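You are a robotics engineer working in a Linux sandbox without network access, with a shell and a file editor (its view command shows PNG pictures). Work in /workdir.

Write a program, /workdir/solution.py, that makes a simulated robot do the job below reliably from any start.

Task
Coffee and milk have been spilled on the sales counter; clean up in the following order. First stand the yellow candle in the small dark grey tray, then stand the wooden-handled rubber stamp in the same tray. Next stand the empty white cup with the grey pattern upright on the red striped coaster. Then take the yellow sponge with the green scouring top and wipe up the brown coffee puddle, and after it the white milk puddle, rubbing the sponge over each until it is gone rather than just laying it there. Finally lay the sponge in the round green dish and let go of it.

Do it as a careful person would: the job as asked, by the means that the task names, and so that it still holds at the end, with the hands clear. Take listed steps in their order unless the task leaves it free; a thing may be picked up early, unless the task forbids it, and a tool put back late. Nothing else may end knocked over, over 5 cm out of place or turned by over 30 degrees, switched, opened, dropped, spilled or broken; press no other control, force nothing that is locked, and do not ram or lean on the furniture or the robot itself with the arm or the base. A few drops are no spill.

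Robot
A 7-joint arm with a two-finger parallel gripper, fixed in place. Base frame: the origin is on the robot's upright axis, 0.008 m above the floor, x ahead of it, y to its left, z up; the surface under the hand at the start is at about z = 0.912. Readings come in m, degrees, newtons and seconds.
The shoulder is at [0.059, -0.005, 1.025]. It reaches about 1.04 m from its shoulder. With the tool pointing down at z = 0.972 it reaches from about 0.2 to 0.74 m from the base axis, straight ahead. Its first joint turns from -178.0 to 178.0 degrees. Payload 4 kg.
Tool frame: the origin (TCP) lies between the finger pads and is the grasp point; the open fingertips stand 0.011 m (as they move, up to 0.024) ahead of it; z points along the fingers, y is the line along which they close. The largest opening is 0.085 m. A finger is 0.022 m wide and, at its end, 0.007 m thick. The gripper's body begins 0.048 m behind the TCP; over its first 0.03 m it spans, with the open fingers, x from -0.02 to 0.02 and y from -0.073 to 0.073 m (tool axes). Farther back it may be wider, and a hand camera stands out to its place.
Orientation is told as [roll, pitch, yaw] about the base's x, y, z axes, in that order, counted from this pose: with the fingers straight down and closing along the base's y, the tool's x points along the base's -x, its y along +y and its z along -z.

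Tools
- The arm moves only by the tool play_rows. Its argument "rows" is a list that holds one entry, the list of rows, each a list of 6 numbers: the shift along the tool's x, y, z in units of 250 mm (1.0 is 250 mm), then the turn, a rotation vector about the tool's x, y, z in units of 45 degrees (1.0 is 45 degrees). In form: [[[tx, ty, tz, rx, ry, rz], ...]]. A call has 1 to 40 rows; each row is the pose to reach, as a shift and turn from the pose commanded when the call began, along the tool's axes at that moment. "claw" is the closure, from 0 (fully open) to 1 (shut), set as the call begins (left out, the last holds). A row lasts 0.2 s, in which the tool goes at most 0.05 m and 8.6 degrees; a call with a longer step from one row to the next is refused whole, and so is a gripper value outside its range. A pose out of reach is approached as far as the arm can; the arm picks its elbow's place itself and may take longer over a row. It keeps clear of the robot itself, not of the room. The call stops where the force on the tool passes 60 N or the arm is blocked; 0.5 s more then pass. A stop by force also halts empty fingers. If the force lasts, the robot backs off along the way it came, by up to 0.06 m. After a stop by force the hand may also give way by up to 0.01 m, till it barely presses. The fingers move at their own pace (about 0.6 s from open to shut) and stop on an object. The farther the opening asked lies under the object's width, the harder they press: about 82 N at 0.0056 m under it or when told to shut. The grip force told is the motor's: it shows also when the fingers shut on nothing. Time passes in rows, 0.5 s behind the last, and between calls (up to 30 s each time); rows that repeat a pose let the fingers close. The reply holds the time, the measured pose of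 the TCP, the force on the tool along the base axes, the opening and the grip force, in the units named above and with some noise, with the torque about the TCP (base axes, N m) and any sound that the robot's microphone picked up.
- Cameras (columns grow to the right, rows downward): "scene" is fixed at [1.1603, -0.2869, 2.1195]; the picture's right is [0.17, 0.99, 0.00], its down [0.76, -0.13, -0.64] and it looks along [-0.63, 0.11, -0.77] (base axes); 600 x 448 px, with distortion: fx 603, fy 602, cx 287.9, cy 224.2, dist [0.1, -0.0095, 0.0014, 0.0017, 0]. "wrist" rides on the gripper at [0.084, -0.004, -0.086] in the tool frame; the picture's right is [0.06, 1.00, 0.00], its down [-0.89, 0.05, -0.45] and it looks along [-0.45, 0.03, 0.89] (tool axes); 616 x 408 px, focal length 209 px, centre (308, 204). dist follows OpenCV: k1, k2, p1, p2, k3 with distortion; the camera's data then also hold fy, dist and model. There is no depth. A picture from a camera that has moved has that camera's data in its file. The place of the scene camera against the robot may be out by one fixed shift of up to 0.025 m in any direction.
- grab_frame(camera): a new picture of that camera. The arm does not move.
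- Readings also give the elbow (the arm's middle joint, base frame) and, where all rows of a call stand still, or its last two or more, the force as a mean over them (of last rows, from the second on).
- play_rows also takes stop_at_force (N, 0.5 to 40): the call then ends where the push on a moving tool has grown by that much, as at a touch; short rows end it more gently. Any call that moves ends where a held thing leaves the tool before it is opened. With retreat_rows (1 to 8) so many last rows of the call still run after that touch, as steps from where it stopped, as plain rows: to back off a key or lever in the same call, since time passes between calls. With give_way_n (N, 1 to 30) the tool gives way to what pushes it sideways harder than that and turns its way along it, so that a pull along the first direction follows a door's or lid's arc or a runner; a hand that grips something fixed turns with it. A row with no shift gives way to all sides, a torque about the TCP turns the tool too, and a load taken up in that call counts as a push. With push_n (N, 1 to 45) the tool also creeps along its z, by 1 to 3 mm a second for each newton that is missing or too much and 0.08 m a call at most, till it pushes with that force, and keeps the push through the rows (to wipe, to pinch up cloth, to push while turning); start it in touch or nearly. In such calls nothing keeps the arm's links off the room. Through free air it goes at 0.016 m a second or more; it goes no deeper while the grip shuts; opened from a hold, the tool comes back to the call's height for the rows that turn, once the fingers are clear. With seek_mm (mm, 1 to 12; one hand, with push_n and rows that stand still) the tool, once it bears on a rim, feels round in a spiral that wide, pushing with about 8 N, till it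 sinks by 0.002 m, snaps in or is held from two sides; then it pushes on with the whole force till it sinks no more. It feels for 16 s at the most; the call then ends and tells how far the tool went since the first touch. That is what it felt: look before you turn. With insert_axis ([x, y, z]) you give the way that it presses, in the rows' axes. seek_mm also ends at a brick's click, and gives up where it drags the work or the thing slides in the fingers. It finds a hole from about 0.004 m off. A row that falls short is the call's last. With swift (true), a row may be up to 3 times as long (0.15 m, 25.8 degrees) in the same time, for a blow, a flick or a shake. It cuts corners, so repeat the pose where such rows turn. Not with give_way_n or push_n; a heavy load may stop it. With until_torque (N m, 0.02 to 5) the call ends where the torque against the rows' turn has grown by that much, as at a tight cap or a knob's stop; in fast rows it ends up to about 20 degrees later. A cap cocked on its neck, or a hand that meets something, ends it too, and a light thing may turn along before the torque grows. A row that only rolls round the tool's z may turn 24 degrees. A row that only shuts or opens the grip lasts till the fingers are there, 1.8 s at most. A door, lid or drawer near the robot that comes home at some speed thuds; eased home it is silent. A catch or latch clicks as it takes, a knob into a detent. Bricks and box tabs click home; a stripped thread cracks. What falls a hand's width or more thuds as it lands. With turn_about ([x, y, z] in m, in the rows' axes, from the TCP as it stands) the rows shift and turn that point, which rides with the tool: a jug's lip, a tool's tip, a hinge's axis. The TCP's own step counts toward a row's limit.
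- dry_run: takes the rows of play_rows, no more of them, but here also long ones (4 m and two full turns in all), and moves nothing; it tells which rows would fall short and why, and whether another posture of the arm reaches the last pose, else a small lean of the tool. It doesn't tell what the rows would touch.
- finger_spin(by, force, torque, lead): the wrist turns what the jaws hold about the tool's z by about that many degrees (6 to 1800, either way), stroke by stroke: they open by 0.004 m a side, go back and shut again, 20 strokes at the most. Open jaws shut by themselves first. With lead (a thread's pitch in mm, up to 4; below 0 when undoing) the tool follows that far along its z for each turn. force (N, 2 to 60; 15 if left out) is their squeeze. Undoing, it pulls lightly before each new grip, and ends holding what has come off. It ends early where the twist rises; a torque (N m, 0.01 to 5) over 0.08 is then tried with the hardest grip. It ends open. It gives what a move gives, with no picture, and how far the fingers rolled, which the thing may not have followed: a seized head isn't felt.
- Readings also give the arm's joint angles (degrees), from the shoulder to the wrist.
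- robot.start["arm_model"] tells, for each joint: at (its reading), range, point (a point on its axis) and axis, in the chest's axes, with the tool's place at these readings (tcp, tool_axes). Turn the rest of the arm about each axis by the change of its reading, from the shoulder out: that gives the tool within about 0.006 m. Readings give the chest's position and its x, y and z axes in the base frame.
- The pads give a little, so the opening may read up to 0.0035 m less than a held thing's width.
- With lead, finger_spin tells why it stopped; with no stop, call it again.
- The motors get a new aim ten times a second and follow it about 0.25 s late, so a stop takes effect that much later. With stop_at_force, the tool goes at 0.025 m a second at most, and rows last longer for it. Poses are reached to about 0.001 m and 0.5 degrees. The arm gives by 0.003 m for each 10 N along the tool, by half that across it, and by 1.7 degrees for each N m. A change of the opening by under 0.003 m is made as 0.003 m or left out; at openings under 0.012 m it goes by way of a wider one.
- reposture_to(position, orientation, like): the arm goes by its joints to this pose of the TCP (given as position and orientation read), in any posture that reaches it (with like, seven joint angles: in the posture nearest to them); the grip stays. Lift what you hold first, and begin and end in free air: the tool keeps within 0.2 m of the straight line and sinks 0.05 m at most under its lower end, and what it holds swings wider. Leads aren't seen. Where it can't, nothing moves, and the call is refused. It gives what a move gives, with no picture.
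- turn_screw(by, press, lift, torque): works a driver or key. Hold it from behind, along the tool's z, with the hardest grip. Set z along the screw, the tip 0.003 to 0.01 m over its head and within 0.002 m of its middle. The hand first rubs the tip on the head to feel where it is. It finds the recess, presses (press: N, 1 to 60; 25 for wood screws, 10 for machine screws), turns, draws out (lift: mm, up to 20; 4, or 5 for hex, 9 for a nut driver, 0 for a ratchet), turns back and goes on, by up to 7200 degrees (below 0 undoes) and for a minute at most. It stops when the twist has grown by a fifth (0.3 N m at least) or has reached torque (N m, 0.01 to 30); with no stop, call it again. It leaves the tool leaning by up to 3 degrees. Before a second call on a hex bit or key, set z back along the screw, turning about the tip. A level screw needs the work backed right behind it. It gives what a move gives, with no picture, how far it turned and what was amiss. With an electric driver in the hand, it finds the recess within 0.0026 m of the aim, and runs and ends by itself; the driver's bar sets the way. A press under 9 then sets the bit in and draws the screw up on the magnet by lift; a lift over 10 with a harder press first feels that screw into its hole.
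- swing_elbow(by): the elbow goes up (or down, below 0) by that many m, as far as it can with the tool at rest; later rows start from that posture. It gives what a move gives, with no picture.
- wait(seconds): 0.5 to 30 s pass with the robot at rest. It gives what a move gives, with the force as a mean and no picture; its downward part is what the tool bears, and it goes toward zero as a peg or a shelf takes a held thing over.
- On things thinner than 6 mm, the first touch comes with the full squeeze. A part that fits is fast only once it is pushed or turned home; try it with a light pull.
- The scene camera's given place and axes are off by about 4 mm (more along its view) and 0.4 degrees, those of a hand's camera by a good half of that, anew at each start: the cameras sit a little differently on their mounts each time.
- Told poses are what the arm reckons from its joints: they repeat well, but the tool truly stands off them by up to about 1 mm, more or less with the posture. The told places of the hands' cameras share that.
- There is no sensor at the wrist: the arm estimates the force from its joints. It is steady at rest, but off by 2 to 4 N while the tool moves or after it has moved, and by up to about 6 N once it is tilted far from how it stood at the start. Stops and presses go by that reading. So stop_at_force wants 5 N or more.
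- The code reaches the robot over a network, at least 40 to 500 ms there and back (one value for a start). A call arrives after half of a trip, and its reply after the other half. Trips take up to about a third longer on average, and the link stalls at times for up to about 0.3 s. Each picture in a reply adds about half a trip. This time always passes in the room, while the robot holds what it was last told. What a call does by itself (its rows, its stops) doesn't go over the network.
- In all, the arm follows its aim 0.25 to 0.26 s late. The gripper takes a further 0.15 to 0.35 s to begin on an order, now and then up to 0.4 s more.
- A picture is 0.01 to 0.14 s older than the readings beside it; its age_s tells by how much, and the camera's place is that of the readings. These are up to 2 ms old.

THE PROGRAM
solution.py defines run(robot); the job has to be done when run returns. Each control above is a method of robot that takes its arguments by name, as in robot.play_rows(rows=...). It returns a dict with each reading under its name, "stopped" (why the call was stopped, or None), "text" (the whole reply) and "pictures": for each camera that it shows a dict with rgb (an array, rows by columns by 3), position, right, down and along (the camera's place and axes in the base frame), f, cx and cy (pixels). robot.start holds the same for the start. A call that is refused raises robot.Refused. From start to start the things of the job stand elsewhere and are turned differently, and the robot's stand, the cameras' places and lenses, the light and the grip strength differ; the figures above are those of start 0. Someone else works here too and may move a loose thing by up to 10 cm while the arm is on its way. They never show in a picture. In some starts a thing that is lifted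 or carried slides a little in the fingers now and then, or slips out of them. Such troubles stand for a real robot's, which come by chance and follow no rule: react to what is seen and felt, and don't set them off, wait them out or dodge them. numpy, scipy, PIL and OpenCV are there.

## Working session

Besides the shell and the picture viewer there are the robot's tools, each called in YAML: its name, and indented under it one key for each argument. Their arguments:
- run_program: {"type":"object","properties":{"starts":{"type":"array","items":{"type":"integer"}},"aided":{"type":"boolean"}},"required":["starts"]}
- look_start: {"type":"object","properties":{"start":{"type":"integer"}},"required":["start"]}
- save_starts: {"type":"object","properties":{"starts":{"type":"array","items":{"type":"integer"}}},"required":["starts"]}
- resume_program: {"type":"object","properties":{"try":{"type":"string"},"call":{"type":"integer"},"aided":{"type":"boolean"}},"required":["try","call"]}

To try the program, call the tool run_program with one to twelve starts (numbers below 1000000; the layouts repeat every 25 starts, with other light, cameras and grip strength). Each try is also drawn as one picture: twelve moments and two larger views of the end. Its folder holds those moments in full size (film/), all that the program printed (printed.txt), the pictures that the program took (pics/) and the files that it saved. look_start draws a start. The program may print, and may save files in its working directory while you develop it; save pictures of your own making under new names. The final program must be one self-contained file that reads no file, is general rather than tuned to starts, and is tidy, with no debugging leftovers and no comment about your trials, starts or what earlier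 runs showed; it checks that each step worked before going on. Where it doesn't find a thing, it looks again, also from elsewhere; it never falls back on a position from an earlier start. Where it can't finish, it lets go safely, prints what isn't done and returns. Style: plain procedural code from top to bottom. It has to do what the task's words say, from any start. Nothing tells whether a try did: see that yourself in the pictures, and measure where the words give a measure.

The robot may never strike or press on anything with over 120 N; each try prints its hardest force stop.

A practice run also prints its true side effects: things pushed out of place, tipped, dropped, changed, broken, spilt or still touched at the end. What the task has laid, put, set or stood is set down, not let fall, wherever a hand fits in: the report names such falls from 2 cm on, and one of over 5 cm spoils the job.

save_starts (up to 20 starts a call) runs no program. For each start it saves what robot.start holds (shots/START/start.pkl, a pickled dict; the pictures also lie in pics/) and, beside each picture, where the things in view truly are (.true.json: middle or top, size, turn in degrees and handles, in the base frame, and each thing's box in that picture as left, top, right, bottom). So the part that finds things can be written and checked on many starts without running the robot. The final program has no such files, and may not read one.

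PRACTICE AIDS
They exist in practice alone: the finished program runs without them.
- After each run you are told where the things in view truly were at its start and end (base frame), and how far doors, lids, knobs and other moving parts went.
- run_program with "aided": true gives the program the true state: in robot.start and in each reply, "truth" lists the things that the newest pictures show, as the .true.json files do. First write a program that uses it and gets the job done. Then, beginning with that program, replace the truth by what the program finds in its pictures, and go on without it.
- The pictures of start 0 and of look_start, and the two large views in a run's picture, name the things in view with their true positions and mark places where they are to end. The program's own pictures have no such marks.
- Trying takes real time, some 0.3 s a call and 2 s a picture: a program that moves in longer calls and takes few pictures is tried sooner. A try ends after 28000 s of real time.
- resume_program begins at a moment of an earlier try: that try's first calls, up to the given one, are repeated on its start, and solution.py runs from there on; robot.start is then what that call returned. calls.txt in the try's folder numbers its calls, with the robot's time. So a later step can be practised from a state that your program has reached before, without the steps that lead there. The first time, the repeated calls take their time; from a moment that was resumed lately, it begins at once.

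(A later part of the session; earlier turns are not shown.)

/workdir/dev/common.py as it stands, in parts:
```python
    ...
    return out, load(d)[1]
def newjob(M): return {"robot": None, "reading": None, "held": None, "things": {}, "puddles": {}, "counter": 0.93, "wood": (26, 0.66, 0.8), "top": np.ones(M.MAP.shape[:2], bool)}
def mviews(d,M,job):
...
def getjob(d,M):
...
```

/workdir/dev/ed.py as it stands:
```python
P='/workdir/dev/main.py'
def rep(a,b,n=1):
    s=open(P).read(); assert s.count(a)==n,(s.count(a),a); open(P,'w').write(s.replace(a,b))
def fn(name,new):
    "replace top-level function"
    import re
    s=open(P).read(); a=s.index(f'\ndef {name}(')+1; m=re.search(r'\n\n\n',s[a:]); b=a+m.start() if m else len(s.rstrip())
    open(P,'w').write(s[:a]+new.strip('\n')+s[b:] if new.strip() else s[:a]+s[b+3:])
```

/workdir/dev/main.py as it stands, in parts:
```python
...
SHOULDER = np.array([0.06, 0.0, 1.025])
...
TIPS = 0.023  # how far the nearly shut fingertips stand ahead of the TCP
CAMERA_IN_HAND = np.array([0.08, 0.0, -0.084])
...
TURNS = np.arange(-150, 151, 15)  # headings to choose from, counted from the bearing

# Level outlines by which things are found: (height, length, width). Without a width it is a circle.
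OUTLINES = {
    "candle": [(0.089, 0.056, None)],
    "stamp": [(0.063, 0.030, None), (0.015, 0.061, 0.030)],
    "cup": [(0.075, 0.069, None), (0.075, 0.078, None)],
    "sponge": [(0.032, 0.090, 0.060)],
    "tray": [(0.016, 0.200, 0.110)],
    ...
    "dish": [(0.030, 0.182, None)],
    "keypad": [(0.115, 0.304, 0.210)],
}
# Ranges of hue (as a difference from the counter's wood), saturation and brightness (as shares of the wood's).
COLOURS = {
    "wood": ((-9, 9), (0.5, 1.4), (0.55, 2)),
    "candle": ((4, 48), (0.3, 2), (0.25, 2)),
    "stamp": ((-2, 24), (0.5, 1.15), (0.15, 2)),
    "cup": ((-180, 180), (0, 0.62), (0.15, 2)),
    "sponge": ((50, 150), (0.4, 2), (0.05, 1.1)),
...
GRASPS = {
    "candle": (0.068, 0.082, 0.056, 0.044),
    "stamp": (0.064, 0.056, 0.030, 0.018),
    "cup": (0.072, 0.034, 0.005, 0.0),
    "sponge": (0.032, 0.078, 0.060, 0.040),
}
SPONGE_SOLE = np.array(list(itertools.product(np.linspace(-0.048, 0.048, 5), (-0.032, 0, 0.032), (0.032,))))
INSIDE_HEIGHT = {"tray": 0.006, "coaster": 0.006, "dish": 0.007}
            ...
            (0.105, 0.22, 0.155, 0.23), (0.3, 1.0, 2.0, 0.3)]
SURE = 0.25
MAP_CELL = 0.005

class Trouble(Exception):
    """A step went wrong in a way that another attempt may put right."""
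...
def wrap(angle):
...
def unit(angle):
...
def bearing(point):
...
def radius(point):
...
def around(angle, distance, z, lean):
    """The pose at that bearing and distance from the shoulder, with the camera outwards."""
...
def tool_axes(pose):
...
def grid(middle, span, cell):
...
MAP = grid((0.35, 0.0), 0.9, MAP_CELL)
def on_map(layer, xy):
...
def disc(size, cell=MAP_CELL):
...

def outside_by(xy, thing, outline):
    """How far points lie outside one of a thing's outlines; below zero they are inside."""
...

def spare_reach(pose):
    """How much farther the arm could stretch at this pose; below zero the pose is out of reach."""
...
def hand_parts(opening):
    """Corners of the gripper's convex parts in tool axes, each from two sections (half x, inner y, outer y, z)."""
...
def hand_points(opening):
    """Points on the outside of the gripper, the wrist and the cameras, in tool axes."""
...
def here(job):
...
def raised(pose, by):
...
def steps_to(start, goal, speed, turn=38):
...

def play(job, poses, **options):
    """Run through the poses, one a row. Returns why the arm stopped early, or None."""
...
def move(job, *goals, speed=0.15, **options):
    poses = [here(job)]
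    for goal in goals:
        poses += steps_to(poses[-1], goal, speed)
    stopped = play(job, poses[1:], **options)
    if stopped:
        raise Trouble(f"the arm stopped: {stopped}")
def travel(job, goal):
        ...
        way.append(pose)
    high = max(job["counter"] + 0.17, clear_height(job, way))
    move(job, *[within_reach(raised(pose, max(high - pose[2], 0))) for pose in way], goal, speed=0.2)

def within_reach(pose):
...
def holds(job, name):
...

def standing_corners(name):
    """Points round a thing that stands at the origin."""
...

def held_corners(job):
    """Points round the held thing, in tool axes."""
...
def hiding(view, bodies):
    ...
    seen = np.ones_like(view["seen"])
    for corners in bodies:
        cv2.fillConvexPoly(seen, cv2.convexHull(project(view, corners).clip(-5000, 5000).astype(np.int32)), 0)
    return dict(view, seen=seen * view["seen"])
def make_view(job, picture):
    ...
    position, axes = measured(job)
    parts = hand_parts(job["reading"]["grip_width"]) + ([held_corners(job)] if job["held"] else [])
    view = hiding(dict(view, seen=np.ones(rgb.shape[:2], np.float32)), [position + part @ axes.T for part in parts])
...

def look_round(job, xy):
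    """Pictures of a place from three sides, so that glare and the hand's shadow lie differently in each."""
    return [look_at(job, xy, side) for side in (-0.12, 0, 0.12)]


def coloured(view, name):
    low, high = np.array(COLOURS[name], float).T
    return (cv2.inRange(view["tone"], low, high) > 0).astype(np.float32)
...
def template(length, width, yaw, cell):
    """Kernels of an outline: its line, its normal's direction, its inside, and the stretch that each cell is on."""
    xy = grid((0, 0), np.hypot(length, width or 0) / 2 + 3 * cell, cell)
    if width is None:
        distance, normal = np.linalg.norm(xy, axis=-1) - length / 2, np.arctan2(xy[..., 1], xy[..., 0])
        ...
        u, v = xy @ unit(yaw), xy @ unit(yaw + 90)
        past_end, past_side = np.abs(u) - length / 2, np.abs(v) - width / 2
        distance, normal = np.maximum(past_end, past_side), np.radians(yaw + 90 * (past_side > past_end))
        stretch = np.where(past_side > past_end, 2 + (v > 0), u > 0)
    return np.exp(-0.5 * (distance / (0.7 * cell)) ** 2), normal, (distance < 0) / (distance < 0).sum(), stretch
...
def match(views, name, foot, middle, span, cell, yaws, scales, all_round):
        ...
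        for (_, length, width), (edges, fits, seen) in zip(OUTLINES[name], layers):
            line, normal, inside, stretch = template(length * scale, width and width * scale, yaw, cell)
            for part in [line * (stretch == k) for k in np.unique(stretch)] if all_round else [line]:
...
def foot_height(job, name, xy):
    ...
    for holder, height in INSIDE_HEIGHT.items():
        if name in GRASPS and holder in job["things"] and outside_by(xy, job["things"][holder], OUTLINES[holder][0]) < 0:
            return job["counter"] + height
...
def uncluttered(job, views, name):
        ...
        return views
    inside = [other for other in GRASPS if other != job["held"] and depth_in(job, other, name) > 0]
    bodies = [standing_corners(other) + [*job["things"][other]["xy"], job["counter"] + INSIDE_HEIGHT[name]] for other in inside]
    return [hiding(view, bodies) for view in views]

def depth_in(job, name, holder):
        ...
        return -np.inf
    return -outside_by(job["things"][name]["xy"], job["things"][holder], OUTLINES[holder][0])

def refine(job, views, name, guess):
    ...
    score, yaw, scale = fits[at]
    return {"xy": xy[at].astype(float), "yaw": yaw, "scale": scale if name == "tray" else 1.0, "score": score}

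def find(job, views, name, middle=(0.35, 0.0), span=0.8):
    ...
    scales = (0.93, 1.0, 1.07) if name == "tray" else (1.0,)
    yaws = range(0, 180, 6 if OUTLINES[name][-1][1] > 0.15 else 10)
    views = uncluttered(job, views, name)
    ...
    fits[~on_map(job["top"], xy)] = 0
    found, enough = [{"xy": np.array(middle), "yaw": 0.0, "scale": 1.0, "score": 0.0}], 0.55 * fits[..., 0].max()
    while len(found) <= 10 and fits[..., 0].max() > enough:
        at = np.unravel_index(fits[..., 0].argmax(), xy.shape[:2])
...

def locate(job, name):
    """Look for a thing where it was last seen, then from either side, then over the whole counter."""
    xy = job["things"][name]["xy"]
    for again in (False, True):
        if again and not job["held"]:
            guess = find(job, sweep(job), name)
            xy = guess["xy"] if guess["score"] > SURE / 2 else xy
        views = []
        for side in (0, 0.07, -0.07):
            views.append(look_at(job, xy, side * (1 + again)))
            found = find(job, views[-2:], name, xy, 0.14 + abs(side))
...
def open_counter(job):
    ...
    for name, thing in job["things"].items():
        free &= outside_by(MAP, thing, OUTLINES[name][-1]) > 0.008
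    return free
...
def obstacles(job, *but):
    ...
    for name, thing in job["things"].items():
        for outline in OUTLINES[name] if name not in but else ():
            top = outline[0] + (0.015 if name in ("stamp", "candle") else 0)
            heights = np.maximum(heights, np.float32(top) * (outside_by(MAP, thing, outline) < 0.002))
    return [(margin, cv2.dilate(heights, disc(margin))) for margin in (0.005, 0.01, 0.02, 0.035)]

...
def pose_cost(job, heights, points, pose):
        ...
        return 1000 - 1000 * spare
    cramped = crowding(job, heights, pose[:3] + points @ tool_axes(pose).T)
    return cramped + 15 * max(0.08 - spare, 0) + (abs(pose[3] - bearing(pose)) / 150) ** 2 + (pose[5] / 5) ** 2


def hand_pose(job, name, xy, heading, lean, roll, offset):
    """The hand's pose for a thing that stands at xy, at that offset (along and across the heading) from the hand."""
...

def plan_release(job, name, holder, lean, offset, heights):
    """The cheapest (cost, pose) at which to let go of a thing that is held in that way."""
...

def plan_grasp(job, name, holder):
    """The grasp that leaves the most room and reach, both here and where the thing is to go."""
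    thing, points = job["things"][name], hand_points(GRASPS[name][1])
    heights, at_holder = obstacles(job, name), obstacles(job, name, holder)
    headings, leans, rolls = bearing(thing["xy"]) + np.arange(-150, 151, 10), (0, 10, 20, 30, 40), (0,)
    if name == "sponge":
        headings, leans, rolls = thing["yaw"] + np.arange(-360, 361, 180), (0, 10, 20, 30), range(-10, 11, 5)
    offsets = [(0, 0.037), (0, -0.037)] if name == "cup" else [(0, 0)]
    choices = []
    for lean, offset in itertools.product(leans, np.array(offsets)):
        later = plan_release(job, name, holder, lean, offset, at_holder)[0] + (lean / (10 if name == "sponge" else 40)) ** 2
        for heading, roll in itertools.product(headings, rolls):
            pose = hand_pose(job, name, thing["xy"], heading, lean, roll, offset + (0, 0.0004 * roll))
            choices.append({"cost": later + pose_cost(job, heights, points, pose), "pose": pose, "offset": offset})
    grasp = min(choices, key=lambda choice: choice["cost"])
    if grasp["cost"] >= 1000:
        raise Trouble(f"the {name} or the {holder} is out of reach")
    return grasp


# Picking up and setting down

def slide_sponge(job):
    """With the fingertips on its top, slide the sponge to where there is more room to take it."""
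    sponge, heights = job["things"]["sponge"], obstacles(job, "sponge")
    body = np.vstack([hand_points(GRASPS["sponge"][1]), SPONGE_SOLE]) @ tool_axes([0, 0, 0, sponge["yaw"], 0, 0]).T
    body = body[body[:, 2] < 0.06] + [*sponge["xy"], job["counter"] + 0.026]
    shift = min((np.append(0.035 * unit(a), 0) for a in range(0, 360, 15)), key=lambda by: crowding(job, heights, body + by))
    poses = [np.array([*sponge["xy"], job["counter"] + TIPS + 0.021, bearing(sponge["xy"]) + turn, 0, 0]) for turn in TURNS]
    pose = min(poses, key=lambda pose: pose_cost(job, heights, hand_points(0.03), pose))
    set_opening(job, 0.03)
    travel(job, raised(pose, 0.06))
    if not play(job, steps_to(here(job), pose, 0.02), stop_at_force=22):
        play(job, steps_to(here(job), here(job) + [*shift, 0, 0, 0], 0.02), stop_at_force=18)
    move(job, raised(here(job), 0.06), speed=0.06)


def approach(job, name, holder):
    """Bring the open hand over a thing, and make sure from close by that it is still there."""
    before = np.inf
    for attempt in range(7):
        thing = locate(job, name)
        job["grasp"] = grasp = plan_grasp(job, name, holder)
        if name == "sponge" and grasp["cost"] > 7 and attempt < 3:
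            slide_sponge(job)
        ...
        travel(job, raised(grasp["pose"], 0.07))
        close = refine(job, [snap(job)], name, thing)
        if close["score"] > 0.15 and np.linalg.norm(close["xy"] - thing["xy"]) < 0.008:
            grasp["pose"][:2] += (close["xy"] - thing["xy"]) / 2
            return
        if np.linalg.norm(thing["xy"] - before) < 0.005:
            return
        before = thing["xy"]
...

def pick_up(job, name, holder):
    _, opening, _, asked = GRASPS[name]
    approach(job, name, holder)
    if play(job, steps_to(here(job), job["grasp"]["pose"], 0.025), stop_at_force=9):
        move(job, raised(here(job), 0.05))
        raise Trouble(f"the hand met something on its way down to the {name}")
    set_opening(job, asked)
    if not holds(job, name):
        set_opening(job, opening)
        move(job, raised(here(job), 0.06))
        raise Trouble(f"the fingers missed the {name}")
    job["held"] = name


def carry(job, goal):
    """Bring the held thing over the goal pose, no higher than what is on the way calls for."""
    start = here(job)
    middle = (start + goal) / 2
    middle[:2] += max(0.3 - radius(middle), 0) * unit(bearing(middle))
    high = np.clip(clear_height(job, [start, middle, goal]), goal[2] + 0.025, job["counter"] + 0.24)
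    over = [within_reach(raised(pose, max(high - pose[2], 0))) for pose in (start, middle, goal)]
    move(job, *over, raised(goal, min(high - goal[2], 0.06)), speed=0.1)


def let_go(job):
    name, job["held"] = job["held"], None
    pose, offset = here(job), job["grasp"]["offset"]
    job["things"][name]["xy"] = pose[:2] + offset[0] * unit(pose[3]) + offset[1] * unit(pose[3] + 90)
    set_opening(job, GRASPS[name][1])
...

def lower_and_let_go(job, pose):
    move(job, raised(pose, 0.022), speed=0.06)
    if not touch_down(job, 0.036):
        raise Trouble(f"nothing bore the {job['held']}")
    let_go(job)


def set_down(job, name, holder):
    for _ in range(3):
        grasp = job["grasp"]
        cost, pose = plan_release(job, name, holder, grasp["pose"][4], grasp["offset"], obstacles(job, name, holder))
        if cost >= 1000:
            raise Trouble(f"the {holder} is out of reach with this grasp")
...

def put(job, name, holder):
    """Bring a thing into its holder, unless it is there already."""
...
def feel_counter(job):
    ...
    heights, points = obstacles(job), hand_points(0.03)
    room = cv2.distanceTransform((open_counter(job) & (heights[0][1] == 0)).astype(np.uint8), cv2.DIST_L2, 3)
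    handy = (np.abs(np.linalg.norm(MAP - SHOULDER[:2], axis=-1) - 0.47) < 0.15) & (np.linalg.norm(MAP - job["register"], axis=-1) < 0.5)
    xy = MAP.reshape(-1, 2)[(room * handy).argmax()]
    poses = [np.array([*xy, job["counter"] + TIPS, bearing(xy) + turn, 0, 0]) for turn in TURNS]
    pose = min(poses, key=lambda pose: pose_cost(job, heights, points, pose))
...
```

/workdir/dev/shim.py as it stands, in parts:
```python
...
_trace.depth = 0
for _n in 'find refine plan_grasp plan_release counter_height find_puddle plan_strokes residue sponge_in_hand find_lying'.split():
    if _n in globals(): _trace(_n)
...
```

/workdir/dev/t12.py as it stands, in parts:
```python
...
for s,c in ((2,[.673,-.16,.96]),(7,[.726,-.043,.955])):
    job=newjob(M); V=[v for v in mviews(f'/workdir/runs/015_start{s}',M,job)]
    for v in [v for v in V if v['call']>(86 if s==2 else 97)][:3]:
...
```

View /workdir/dev/a.png

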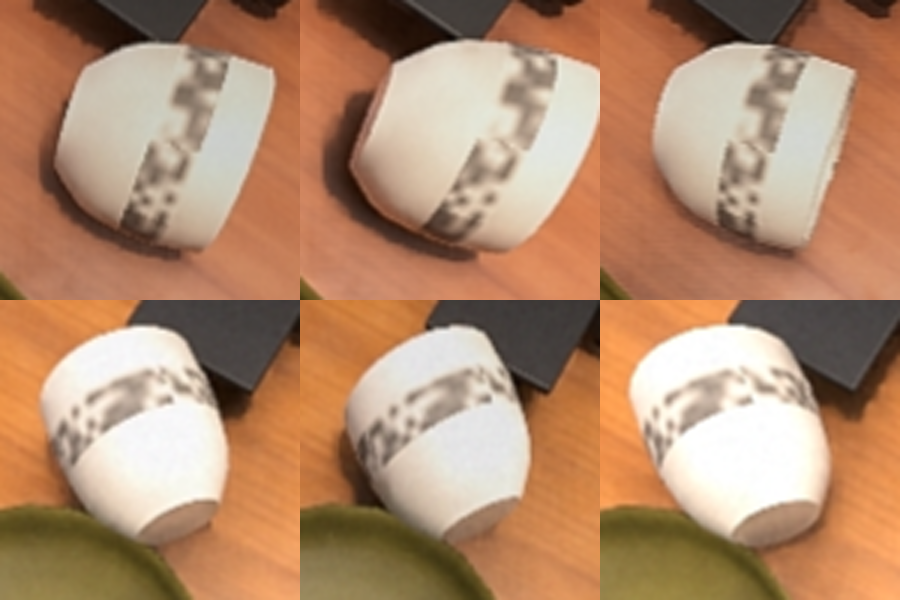

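```bash
cd /workdir/dev; cp main.py main_v1.py; grep "find cup" ../runs/015_start[27]/trace.txt | sed 's/.*xy=//; s/yaw.*score=//' | tr '\n' ' '; python3 - <<'E'
from ed import *
rep('''# Level outlines by which things are found: (height, length, width). Without a width it is a circle.''',
'''# Level outlines by which things are found: (height, length, width). Without a width it is a circle; several
# widths are spread evenly from the thing's foot to its top.''')
rep('''    "keypad": [(0.115, 0.304, 0.210)],
}
''','''    "keypad": [(0.115, 0.304, 0.210)],
    "lying candle": [(0.028, 0.093, 0.056)],
    "lying stamp": [(0.016, 0.078, (0.062, 0.062, 0.062, 0.062, 0.018, 0.015, 0.015, 0.02, 0.026, 0.03, 0.03, 0.028, 0.022, 0.01))],
    "lying cup": [(0.036, 0.078, (0.044, 0.066, 0.073, 0.076, 0.078))],
}
TOPS = {"candle": 0.095, "stamp": 0.08, "cup": 0.076, "sponge": 0.032, "tray": 0.016, "coaster": 0.006, "dish": 0.03,
        "lying candle": 0.056, "lying stamp": 0.034, "lying cup": 0.078}
''')
rep('"cup": (0.072, 0.034, 0.005, 0.0),','"cup": (0.062, 0.085, 0.078, 0.064),')
rep('''SPONGE_SOLE =''','''# How far from its middle towards its top a lying thing is taken.
LYING_GRASPS = {"candle": 0.012, "stamp": 0.022, "cup": 0.012}
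SPONGE_SOLE =''')
fn('outside_by','''
def outside_by(xy, thing):
    """How far points lie outside a thing's outline; below zero they are inside."""
    _, length, width = OUTLINES[thing["shape"]][-1]
    offset = xy - thing["xy"]
    if width is None:
        return np.linalg.norm(offset, axis=-1) - thing["scale"] * length / 2
    return np.maximum(np.abs(offset @ unit(thing["yaw"])) - thing["scale"] * length / 2,
                      np.abs(offset @ unit(thing["yaw"] + 90)) - thing["scale"] * np.max(width) / 2)
''')
rep('outside_by(xy, job["things"][holder], OUTLINES[holder][0])','outside_by(xy, job["things"][holder])')
rep('outside_by(job["things"][name]["xy"], job["things"][holder], OUTLINES[holder][0])','outside_by(job["things"][name]["xy"], job["things"][holder])')
rep('outside_by(MAP, thing, OUTLINES[name][-1])','outside_by(MAP, thing)')
rep('if name in GRASPS and holder in job["things"]','if name not in INSIDE_HEIGHT and holder in job["things"]')
fn('standing_corners','''
def corners(job, name):
    """Points round a thing where it was last seen."""
    thing = job["things"][name]
    _, length, width = OUTLINES[thing["shape"]][-1]
    if width is None or thing["shape"] == "stamp":
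        rim = [(length / 2 + 0.005) * unit(angle) for angle in range(0, 360, 30)]
    else:
        along, across = (length / 2 + 0.007) * unit(thing["yaw"]), (np.max(width) / 2 + 0.005) * unit(thing["yaw"] + 90)
        rim = [u * along + v * across for u in np.linspace(-1, 1, 5) for v in (-1, 0, 1)]
    foot = foot_height(job, name, thing["xy"])
    return np.array([(*thing["xy"] + point, foot + z) for point in rim for z in (0, TOPS[thing["shape"]] + 0.004)])
''')
fn('held_corners','')
rep('''    parts = hand_parts(job["reading"]["grip_width"]) + ([held_corners(job)] if job["held"] else [])''',
'''    parts = hand_parts(job["reading"]["grip_width"]) + ([job["grasp"]["corners"]] if job["held"] else [])''')
rep('''    for corners in bodies:
        cv2.fillConvexPoly(seen, cv2.convexHull(project(view, corners)''','''    for body in bodies:
        cv2.fillConvexPoly(seen, cv2.convexHull(project(view, body)''')
rep('''    inside = [other for other in GRASPS if other != job["held"] and depth_in(job, other, name) > 0]
    bodies = [standing_corners(other) + [*job["things"][other]["xy"], job["counter"] + INSIDE_HEIGHT[name]] for other in inside]
''','''    bodies = [corners(job, other) for other in GRASPS if other != job["held"] and depth_in(job, other, name) > 0]
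''')
fn('look_at','''
def look_from(job, pose):
    """Take a picture from that pose, or from as near to it as reach and room allow."""
    pose = within_reach(pose)
    pose[2] = max(pose[2], clear_heights(job, [pose])[0])
    travel(job, within_reach(pose))
    return snap(job)


def look_at(job, xy, side=0.0):
    """Take a picture of a place on the counter from that far to one side. What is held stays level and low."""
    if job["held"]:
        heading, lean = here(job)[3], job["grasp"]["pose"][4]
        stand = xy + side * unit(heading + 90) - 0.001 * lean * unit(heading)
        carry(job, within_reach(np.array([*stand, job["grasp"]["pose"][2] + 0.01, heading, lean, 0])))
        return snap(job)
    pose = around(bearing(xy), 0, 0, np.interp(radius(xy), (0.3, 0.45, 0.8), (10, 22, 35)))
    pose[:3] = [*xy, job["counter"]] - tool_axes(pose) @ (CAMERA_IN_HAND + [-0.07, side, 0.335])
    return look_from(job, pose)


def look_down_on(job, xy):
    """Take a picture with the camera straight over a place on the counter."""
    pose = around(bearing(xy), 0, 0, np.interp(radius(xy), (0.45, 0.8), (10, 30)))
    pose[:3] = [*xy, job["counter"] + 0.26] - tool_axes(pose) @ CAMERA_IN_HAND
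    return look_from(job, pose)
''')
fn('look_round','''
def look_round(job, xy):
    """Pictures of a place from either side, so that glare and the hand's shadow lie differently in each."""
    return [look_at(job, xy, side) for side in ((-0.125, 0.125) if job["held"] else (-0.12, 0, 0.12))]
''')
rep('np.array(COLOURS[name], float).T','np.array(COLOURS[name.split()[-1]], float).T')
rep('''    xy = grid((0, 0), np.hypot(length, width or 0) / 2 + 3 * cell, cell)
    if width is None:''','''    xy = grid((0, 0), np.hypot(length, np.max(width)) / 2 + 3 * cell, cell)
    if not np.any(width):''')
rep('''        past_end, past_side = np.abs(u) - length / 2, np.abs(v) - width / 2
        distance, normal = np.maximum(past_end, past_side), np.radians(yaw + 90 * (past_side > past_end))
''','''        stations = np.linspace(-length / 2, length / 2, np.size(width))
        behind, ahead = (np.interp(u + step, stations, np.ravel(width) / 2) for step in (-0.001, 0.001))
        slope = np.arctan2(ahead - behind, 0.002)
        past_end, past_side = np.abs(u) - length / 2, (np.abs(v) - (behind + ahead) / 2) * np.cos(slope)
        distance = np.maximum(past_end, past_side)
        normal = np.radians(yaw) + (np.pi / 2 + np.sign(v) * slope) * (past_side > past_end)
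''')
rep('template(length * scale, width and width * scale, yaw, cell)','template(length * scale, np.multiply(width or 0, scale), yaw, cell)')
rep('''    return {"xy": xy[at].astype(float), "yaw": yaw, "scale": scale if name == "tray" else 1.0, "score": score}''',
'''    return {"shape": name, "xy": xy[at].astype(float), "yaw": yaw, "scale": scale if name == "tray" else 1.0, "score": score}''')
rep('''    yaws = range(0, 180, 6 if''','''    yaws = range(0, 360 if np.ndim(OUTLINES[name][-1][2]) else 180, 6 if''')
rep('''    found, enough = [{"xy": np.array(middle), "yaw": 0.0, "scale": 1.0, "score": 0.0}], 0.55 * fits[..., 0].max()
''','''    found = [{"shape": name, "xy": np.array(middle), "yaw": 0.0, "scale": 1.0, "score": 0.0}]
    enough = 0.55 * fits[..., 0].max()
''')
rep('''        for side in (0, 0.07, -0.07):
            views.append(look_at(job, xy, side * (1 + again)))''','''        for side in (0.12, -0.12) if job["held"] else (0, 0.07, -0.07):
            views.append(look_at(job, xy, side))''')
rep('''    for again in (False, True):
        if again and not job["held"]:
            guess''','''    for again in (False,) if job["held"] else (False, True):
        if again:
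            guess''')
rep('''    high = max(job["counter"] + 0.17, clear_height(job, way))
''','''    high = max(job["counter"] + 0.17, *clear_heights(job, through(way, 0.05)))
''')
rep('''def play(job''','''def through(goals, speed):
    return [goals[0]] + [pose for start, goal in zip(goals, goals[1:]) for pose in steps_to(start, goal, speed)]


def play(job''')
rep('''    poses = [here(job)]
    for goal in goals:
        poses += steps_to(poses[-1], goal, speed)
    stopped = play(job, poses[1:], **options)
''','''    stopped = play(job, through([here(job), *goals], speed)[1:], **options)
''')
rep('''        for outline in OUTLINES[name] if name not in but else ():
            top = outline[0] + (0.015 if name in ("stamp", "candle") else 0)
            heights = np.maximum(heights, np.float32(top) * (outside_by(MAP, thing, outline) < 0.002))
''','''        if name not in but and thing["score"] > 0:
            top = foot_height(job, name, thing["xy"]) - job["counter"] + TOPS[thing["shape"]]
            heights = np.maximum(heights, np.float32(top) * (outside_by(MAP, thing) < 0.002))
''')
fn('clear_height','''
def clear_heights(job, poses):
    """For each pose, the lowest height at which the hand and what it holds stay clear of what is under them."""
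    layer = obstacles(job, job["held"])[1][1]
    points = np.vstack([hand_points(job["reading"]["grip_width"])] + ([job["grasp"]["corners"]] if job["held"] else []))
    turned = np.array([points @ tool_axes(pose).T + [*pose[:2], 0] for pose in poses])
    return job["counter"] + CLEARANCE + (on_map(layer, turned) - turned[..., 2]).max(1)
''')
rep('''SURE = 0.25
''','''SURE = 0.25  # the score from which a thing counts as found
CLEARANCE = 0.018  # left under the hand and what it carries
''')
rep('''    cramped = crowding(job, heights, pose[:3] + points @ tool_axes(pose).T)
''','''    cramped = crowding(job, heights, pose[:3] + points @ tool_axes(pose).T)
    cramped += 3 * sum(np.all(np.abs(pose - failed) < (0.01, 0.01, 0.01, 25, 5, 3)) for failed in job["failed"])
''')
fn('hand_pose','''
def hand_pose(job, name, xy, heading, lean, roll=0):
    """The hand's pose at a thing that stands at xy. A rolled hand also keeps a little to the side it leans to."""
    return np.array([*xy - 0.0004 * roll * unit(heading + 90), foot_height(job, name, xy) + GRASPS[name][0], heading, lean, roll])
''')
fn('plan_release','''
def cheapest(choices):
    return min(choices, key=lambda choice: choice[0])


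def roomy_places(job, heights):
    """A few places within easy reach where the counter is bare the farthest round, the best first."""
    room = cv2.distanceTransform((job["top"] & (heights[0][1] == 0)).astype(np.uint8), cv2.DIST_L2, 3)
    room *= np.abs(np.linalg.norm(MAP - SHOULDER[:2], axis=-1) - 0.49) < 0.16
    room *= np.linalg.norm(MAP - job["register"], axis=-1) < 0.55
    places = []
    for _ in range(6):
        places.append(MAP.reshape(-1, 2)[room.argmax()].astype(float))
        room *= np.linalg.norm(MAP - places[-1], axis=-1) > 0.05
    return places


def plan_release(job, name, places, lean, heights):
    """The cheapest (cost, pose) at which to stand a thing on one of the places, with the hand leaning so."""
    points = hand_points(GRASPS[name][1])
    poses = [(rank, hand_pose(job, name, xy, bearing(xy) + turn, lean)) for rank, xy in enumerate(places) for turn in TURNS]
    return cheapest((2 * rank + pose_cost(job, heights, points, pose), pose) for rank, pose in poses)
''')
fn('plan_grasp','''
def plan_grasp(job, name, holder):
    """The grasp that leaves the most room and reach, both here and where the thing is to go."""
    thing, points = job["things"][name], hand_points(GRASPS[name][1])
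    heights, at_holder = obstacles(job, name), obstacles(job, name, holder)
    headings, leans, rolls = bearing(thing["xy"]) + np.arange(-150, 151, 10), (0, 10, 20, 30, 40), (0,)
    if name == "sponge":
        headings, leans, rolls = thing["yaw"] + np.arange(-360, 361, 180), (0, 10, 20, 30), range(-10, 11, 5)
    choices = []
    for lean in leans:
        later = plan_release(job, name, spots(job, name, holder), lean, at_holder)[0]
        later += (lean / (10 if name == "sponge" else 40)) ** 2
        poses = [hand_pose(job, name, thing["xy"], heading, lean, roll) for heading in headings for roll in rolls]
        choices += [(later + pose_cost(job, heights, points, pose), pose) for pose in poses]
    return dict(zip(("cost", "pose"), cheapest(choices)))


def lying_grasps(job, name, xy, yaw, heights):
    """Each (cost, pose, lean at which it would be upright) for taking a thing that lies at xy, its top towards yaw."""
    points = hand_points(GRASPS[name][1])
    height = OUTLINES["lying " + name][0][0]
    middle = np.array([*xy + LYING_GRASPS[name] * unit(yaw), foot_height(job, name, xy) + height])
    grasps = []
    for about, lean in itertools.product((0, 180), range(-30, 61, 10)):
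        pose = np.array([*middle, bearing(xy) + wrap(yaw + about - bearing(xy)), lean, 0])
        pose[:3] -= max(0.004, (0.029 - height) / np.cos(np.radians(min(lean, 30)))) * tool_axes(pose)[:, 2]
        grasps.append((pose_cost(job, heights, points, pose) + (lean / 40) ** 2, pose, lean + 90 - about))
    return grasps


def plan_righting(job, name):
    """A grasp of a lying thing and the pose at which to let go again: upright, or else lying more handily."""
    thing, heights = job["things"][name], obstacles(job, name)
    places = sorted(roomy_places(job, heights)[:4], key=lambda xy: np.linalg.norm(xy - thing["xy"]))
    upright = {lean: plan_release(job, name, places, lean, heights) for lean in (-40, -30, 60, 70)}
    grasps = lying_grasps(job, name, thing["xy"], thing["yaw"], heights)
    choices = [(cost + upright[lean][0], pose, raised(upright[lean][1], -0.004)) for cost, pose, lean in grasps if lean in upright]
    for (rank, xy), yaw in itertools.product(enumerate(places), range(0, 360, 20)):
        there = lying_grasps(job, name, xy, yaw, heights)
        later = 8 + 2 * rank + 2 * min(cost + upright[lean][0] for cost, _, lean in there if lean in upright)
        choices += [(later + first[0] + second[0], first[1], second[1]) for first, second in zip(grasps, there)]
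    return dict(zip(("cost", "pose", "then"), cheapest(choices)))
''')
fn('slide_sponge','''
def slide_sponge(job):
    """Hook the shut fingers behind the sponge and draw it to where there is more room to take it."""
    sponge, heights = job["things"]["sponge"], obstacles(job, "sponge")
    body = np.vstack([hand_points(GRASPS["sponge"][1]), SPONGE_SOLE]) @ tool_axes([0, 0, 0, sponge["yaw"], 0, 0]).T
    body = body[body[:, 2] < 0.06] + [*sponge["xy"], job["counter"] + 0.026]
    shifts = [(way, np.append(0.035 * unit(way + off), 0)) for way in sponge["yaw"] + np.array([-90, 90]) for off in (0, -20, 20)]
    _, way, shift = cheapest((crowding(job, heights, body + shift), way, shift) for way, shift in shifts)
    tips = np.array([*sponge["xy"] - 0.039 * unit(way), job["counter"] + 0.017])
    poses = [np.array([*tips, bearing(tips) + wrap(way + side * 90 - bearing(tips)), 0, side * 35]) for side in (-1, 1)]
    pose = min(poses, key=lambda pose: abs(pose[3] - bearing(pose)))
    pose[:3] -= TIPS * tool_axes(pose)[:, 2]
    set_opening(job, 0)
    travel(job, raised(pose, 0.07))
    play(job, steps_to(here(job), pose, 0.02), stop_at_force=10)
    play(job, steps_to(here(job), here(job) + [*shift, 0, 0, 0], 0.02), stop_at_force=15)
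    move(job, raised(here(job), 0.07), speed=0.06)
    set_opening(job, GRASPS["sponge"][1])
''')
rep('''        job["grasp"] = grasp = plan_grasp(job, name, holder)
        if name == "sponge"''','''        job["grasp"] = grasp = plan_grasp(job, name, holder) if thing["shape"] == name else plan_righting(job, name)
        if grasp["cost"] >= 1000:
            raise Trouble(f"the {name} or the {holder} is out of reach")
        if name == "sponge"''')
rep('''        close = refine(job, [snap(job)], name, thing)
        if close["score"] > 0.15 and np.linalg.norm(close["xy"] - thing["xy"]) < 0.008:
            grasp["pose"][:2] += (close["xy"] - thing["xy"]) / 2
            return
        if np.linalg.norm(thing["xy"] - before) < 0.005:
''','''        if "then" in grasp:
            return
        close = refine(job, [snap(job)], name, thing)
        if close["score"] > 0.15 and np.linalg.norm(close["xy"] - thing["xy"]) < 0.008:
            grasp["pose"][:2] += 0.7 * (close["xy"] - thing["xy"])
            return
        if np.linalg.norm(thing["xy"] - before) < 0.005:
''')
fn('pick_up','''
def pick_up(job, name, holder):
    _, opening, _, asked = GRASPS[name]
    approach(job, name, holder)
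    pose = job["grasp"]["pose"]
    job["failed"].append(pose)
    if play(job, steps_to(here(job), pose, 0.02), stop_at_force=9):
        move(job, raised(here(job), 0.05))
        raise Trouble(f"the hand met something on its way down to the {name}")
    set_opening(job, asked)
    if not holds(job, name):
        set_opening(job, opening)
        move(job, raised(here(job), 0.06))
        raise Trouble(f"the fingers missed the {name}")
    job["failed"].pop()
    job["grasp"]["corners"] = (corners(job, name) - pose[:3]) @ tool_axes([*pose[:5], 0])
    job["held"] = name
''')
fn('carry','''
def carry(job, goal):
    """Bring the held thing over the goal pose by a way that keeps it low and over the counter."""
    start, choices = here(job), []
    middle = (start + goal) / 2
    well_inside = cv2.erode((job["top"] | (job["fixtures"] > 0)).astype(np.uint8), disc(0.06))
    for bend in (0, -0.04, 0.04, -0.08, 0.08):
        way = np.array(through([start, middle + [*bend * unit(bearing(middle)), 0, 0, 0, 0], goal], 0.07))
        need = cv2.dilate(clear_heights(job, way), np.ones((3, 1))).ravel()
        way[:, 2] = np.clip(need, np.linspace(0, goal[2] + CLEARANCE, len(way)), job["counter"] + 0.24)
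        awkward = np.mean([spare_reach(pose) < 0 for pose in way]) + 0.05 * (1 - on_map(well_inside, way).mean())
        choices.append((way[:, 2].mean() + 0.3 * way[:, 2].max() + 0.05 * abs(bend) + awkward, way))
    move(job, *map(within_reach, cheapest(choices)[1]), speed=0.08)
''')
fn('let_go','')
fn('lower_and_let_go','''
def lower_and_let_go(job, pose):
    name = job["held"]
    if here(job)[2] > pose[2] + 0.04:
        move(job, raised(pose, 0.03), speed=0.06)
    if not touch_down(job, here(job)[2] - pose[2] + 0.022):
        raise Trouble(f"nothing bore the {name}")
    job["held"], job["things"][name]["xy"] = None, here(job)[:2]
    set_opening(job, GRASPS[name][1])
    move(job, raised(here(job), 0.065), speed=0.06)
''')
rep('''        grasp = job["grasp"]
        cost, pose = plan_release(job, name, holder, grasp["pose"][4], grasp["offset"], obstacles(job, name, holder))
''','''        cost, pose = plan_release(job, name, spots(job, name, holder), job["grasp"]["pose"][4], obstacles(job, name, holder))
''')
rep('''    locate(job, name)
    locate(job, holder)
    return depth_in(job, name, holder) > 0.03
''','''    upright = locate(job, name)["shape"] == name
    locate(job, holder)
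    return upright and depth_in(job, name, holder) > 0.03
''')
rep('''        pick_up(job, name, holder)
    set_down(job, name, holder)
''','''        pick_up_upright(job, name, holder)
    set_down(job, name, holder)
''')
rep('''def put(job''','''def pick_up_upright(job, name, holder):
    """Take hold of a thing; if it has fallen over, stand it up on the counter first."""
    for _ in range(4):
        pick_up(job, name, holder)
        if "then" not in job["grasp"]:
            return
        carry(job, job["grasp"]["then"])
        lower_and_let_go(job, job["grasp"]["then"])
    raise Trouble(f"the {name} would not stand up")


def put(job''')
rep('''    room = cv2.distanceTransform((open_counter(job) & (heights[0][1] == 0)).astype(np.uint8), cv2.DIST_L2, 3)
    handy = (np.abs(np.linalg.norm(MAP - SHOULDER[:2], axis=-1) - 0.47) < 0.15) & (np.linalg.norm(MAP - job["register"], axis=-1) < 0.5)
    xy = MAP.reshape(-1, 2)[(room * handy).argmax()]
''','''    xy = roomy_places(job, heights)[0]
''')
rep('''"things": {}, "puddles": {}, "counter": 0.93,''','''"things": {}, "puddles": {}, "failed": [], "counter": 0.93,''')
E
sed -i 's/"puddles": {}, "counter"/"puddles": {}, "failed": [], "counter"/' common.py; rm -f ../runs/*/job2.pkl
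sed -i "s/sponge_in_hand find_lying/plan_righting wick_shows/" shim.py
cat > exp.py <<'E'
def newjob(robot): return {"robot": robot, "reading": robot.start, "held": None, "things": {}, "puddles": {}, "failed": [], "counter": 0.93,
           "wood": (26, 0.66, 0.8), "top": np.ones(MAP.shape[:2], bool), "fixtures": np.zeros(MAP.shape[:2], np.float32)}
def topple(job,name,holder,k):
    g=globals(); real=g['plan_grasp']
    def pg(job,name,holder):
        t=job['things'][name]; h=obstacles(job,name); pts=hand_points(GRASPS[name][1])
        P=[hand_pose(job,name,t['xy'],bearing(t['xy'])+a,45) for a in TURNS]
        return dict(zip(('cost','pose'),cheapest((pose_cost(job,h,pts,p),p) for p in P)))
    g['plan_grasp']=pg
    try: pick_up(job,name,holder)
    finally: g['plan_grasp']=real
    h=obstacles(job,name); pts=np.vstack([hand_points(.085),job['grasp']['corners']]); t=job['things'][name]
    rng=np.random.default_rng(int(t['xy'][0]*100)+k)
    P=[np.array([*xy+.02*unit(bearing(xy)+a),job['counter']+.05,bearing(xy)+a,-25,0]) for xy in roomy_places(job,h) for a in TURNS]
    p=cheapest((pose_cost(job,h,pts,p)+3*rng.random()+10*np.linalg.norm(p[:2]-t['xy']),p) for p in P)[1]
    carry(job,p); lower_and_let_go(job,p)
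def run(robot):
    job=newjob(robot); prepare(job)
    for name,holder in (('candle','tray'),('stamp','tray'),('cup','coaster')):
        if not persist(job,topple,name,holder,0): continue
        set_opening(job,.085); xy=job['things'][name]['xy']
        V=[look_at(job,xy,s) for s in (0,.07,-.07)]; f=find(job,V,'lying '+name,xy,.14)
        if f['score']>.05: xy=f['xy']; job['things'][name]=f
        for s in (-.02,.02): look_down_on(job,xy+s*unit(bearing(xy)+90))
        if name=='candle':
            for s in (-.16,.16): look_down_on(job,xy+s*unit(f['yaw']))
E
cat main.py exp.py shim.py > ../solution.py; python3 - <<'E'
import sys; sys.path.insert(0,'/workdir/dev')
from common import *
import main as M, time
for s in (2,7):
    job,V=getjob(f'/workdir/runs/015_start{s}',M); g=M.plan_grasp(job,'cup','coaster'); print(round(g['cost'],1),g['pose'].round(3))
    W=[v for v in V if v['call']>(86 if s==2 else 97)][:3]; t=time.time()
    job['things']['cup']=f=M.find(job,W,'lying cup',job['things']['cup']['xy'],.15); print(f,time.time()-t)
    print({k:np.round(v,3).tolist() for k,v in M.plan_righting(job,'cup').items()},time.time()-t)
E
```

```text
[0.655, -0.156] 0.548} [0.656, -0.156] 0.566} [0.659, -0.15] 0.216} [0.461, 0.005] 0.240} [0.464, 0.005] 0.240} [0.956, -0.094] 0.197} [0.975, -0.013] 0.124} [0.761, -0.138] 0.198} [0.761, -0.138] 0.198} [0.659, -0.15] 0.229} [0.464, 0.006] 0.232} [0.464, 0.006] 0.239} [0.962, -0.093] 0.195} [1.109, -0.026] 0.190} [1.139, -0.059] 0.204} [0.761, -0.139] 0.192} [0.647, -0.135] 0.557} [0.646, -0.135] 0.561} [0.7, -0.041] 0.312} [0.702, -0.036] 0.242} [0.448, 0.019] 0.264} [0.447, -0.111] 0.108} [0.399, -0.153] 0.143} [0.45, -0.106] 0.105} [0.704, -0.046] 0.189} [0.702, -0.04] 0.254} [0.702, -0.039] 0.229} [0.702, -0.039] 0.199} [0.705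, -0.048] 0.195} [0.704, -0.046] 0.194} [0.702, -0.04] 0.240} [0.495, 0.085] 0.218} [0.92, -0.216] 0.176} [0.702, -0.039] 0.250} [0.702, -0.039] 0.243} [0.704, -0.035] 0.206} [0.705, -0.048] 0.197} [0.704, -0.046] 0.194} [0.702, -0.04] 0.253} 0.4 [  0.655  -0.156   0.99  -14.714  20.      0.   ]
{'shape': 'lying cup', 'xy': array([ 0.75749999, -0.16625001]), 'yaw': np.float64(311.5), 'scale': 1.0, 'score': np.float64(0.35360756516456604)} 1.6001536846160889
{'cost': 87.468, 'pose': [0.764, -0.174, 0.967, -48.5, 30.0, 0.0], 'then': [0.202, -0.506, 0.967, -140.0, 30.0, 0.0]} 2.0026988983154297
1.6 [ 0.647 -0.135  0.982 47.059 10.     0.   ]
{'shape': 'lying cup', 'xy': array([ 0.72375, -0.0425 ]), 'yaw': np.float64(5.5), 'scale': 1.0, 'score': np.float64(0.2994503676891327)} 2.108971357345581
{'cost': 95.936, 'pose': [0.734, -0.042, 0.959, 5.5, 30.0, 0.0], 'then': [0.285, -0.484, 0.959, -120.0, 30.0, 0.0]} 2.476649761199951
```

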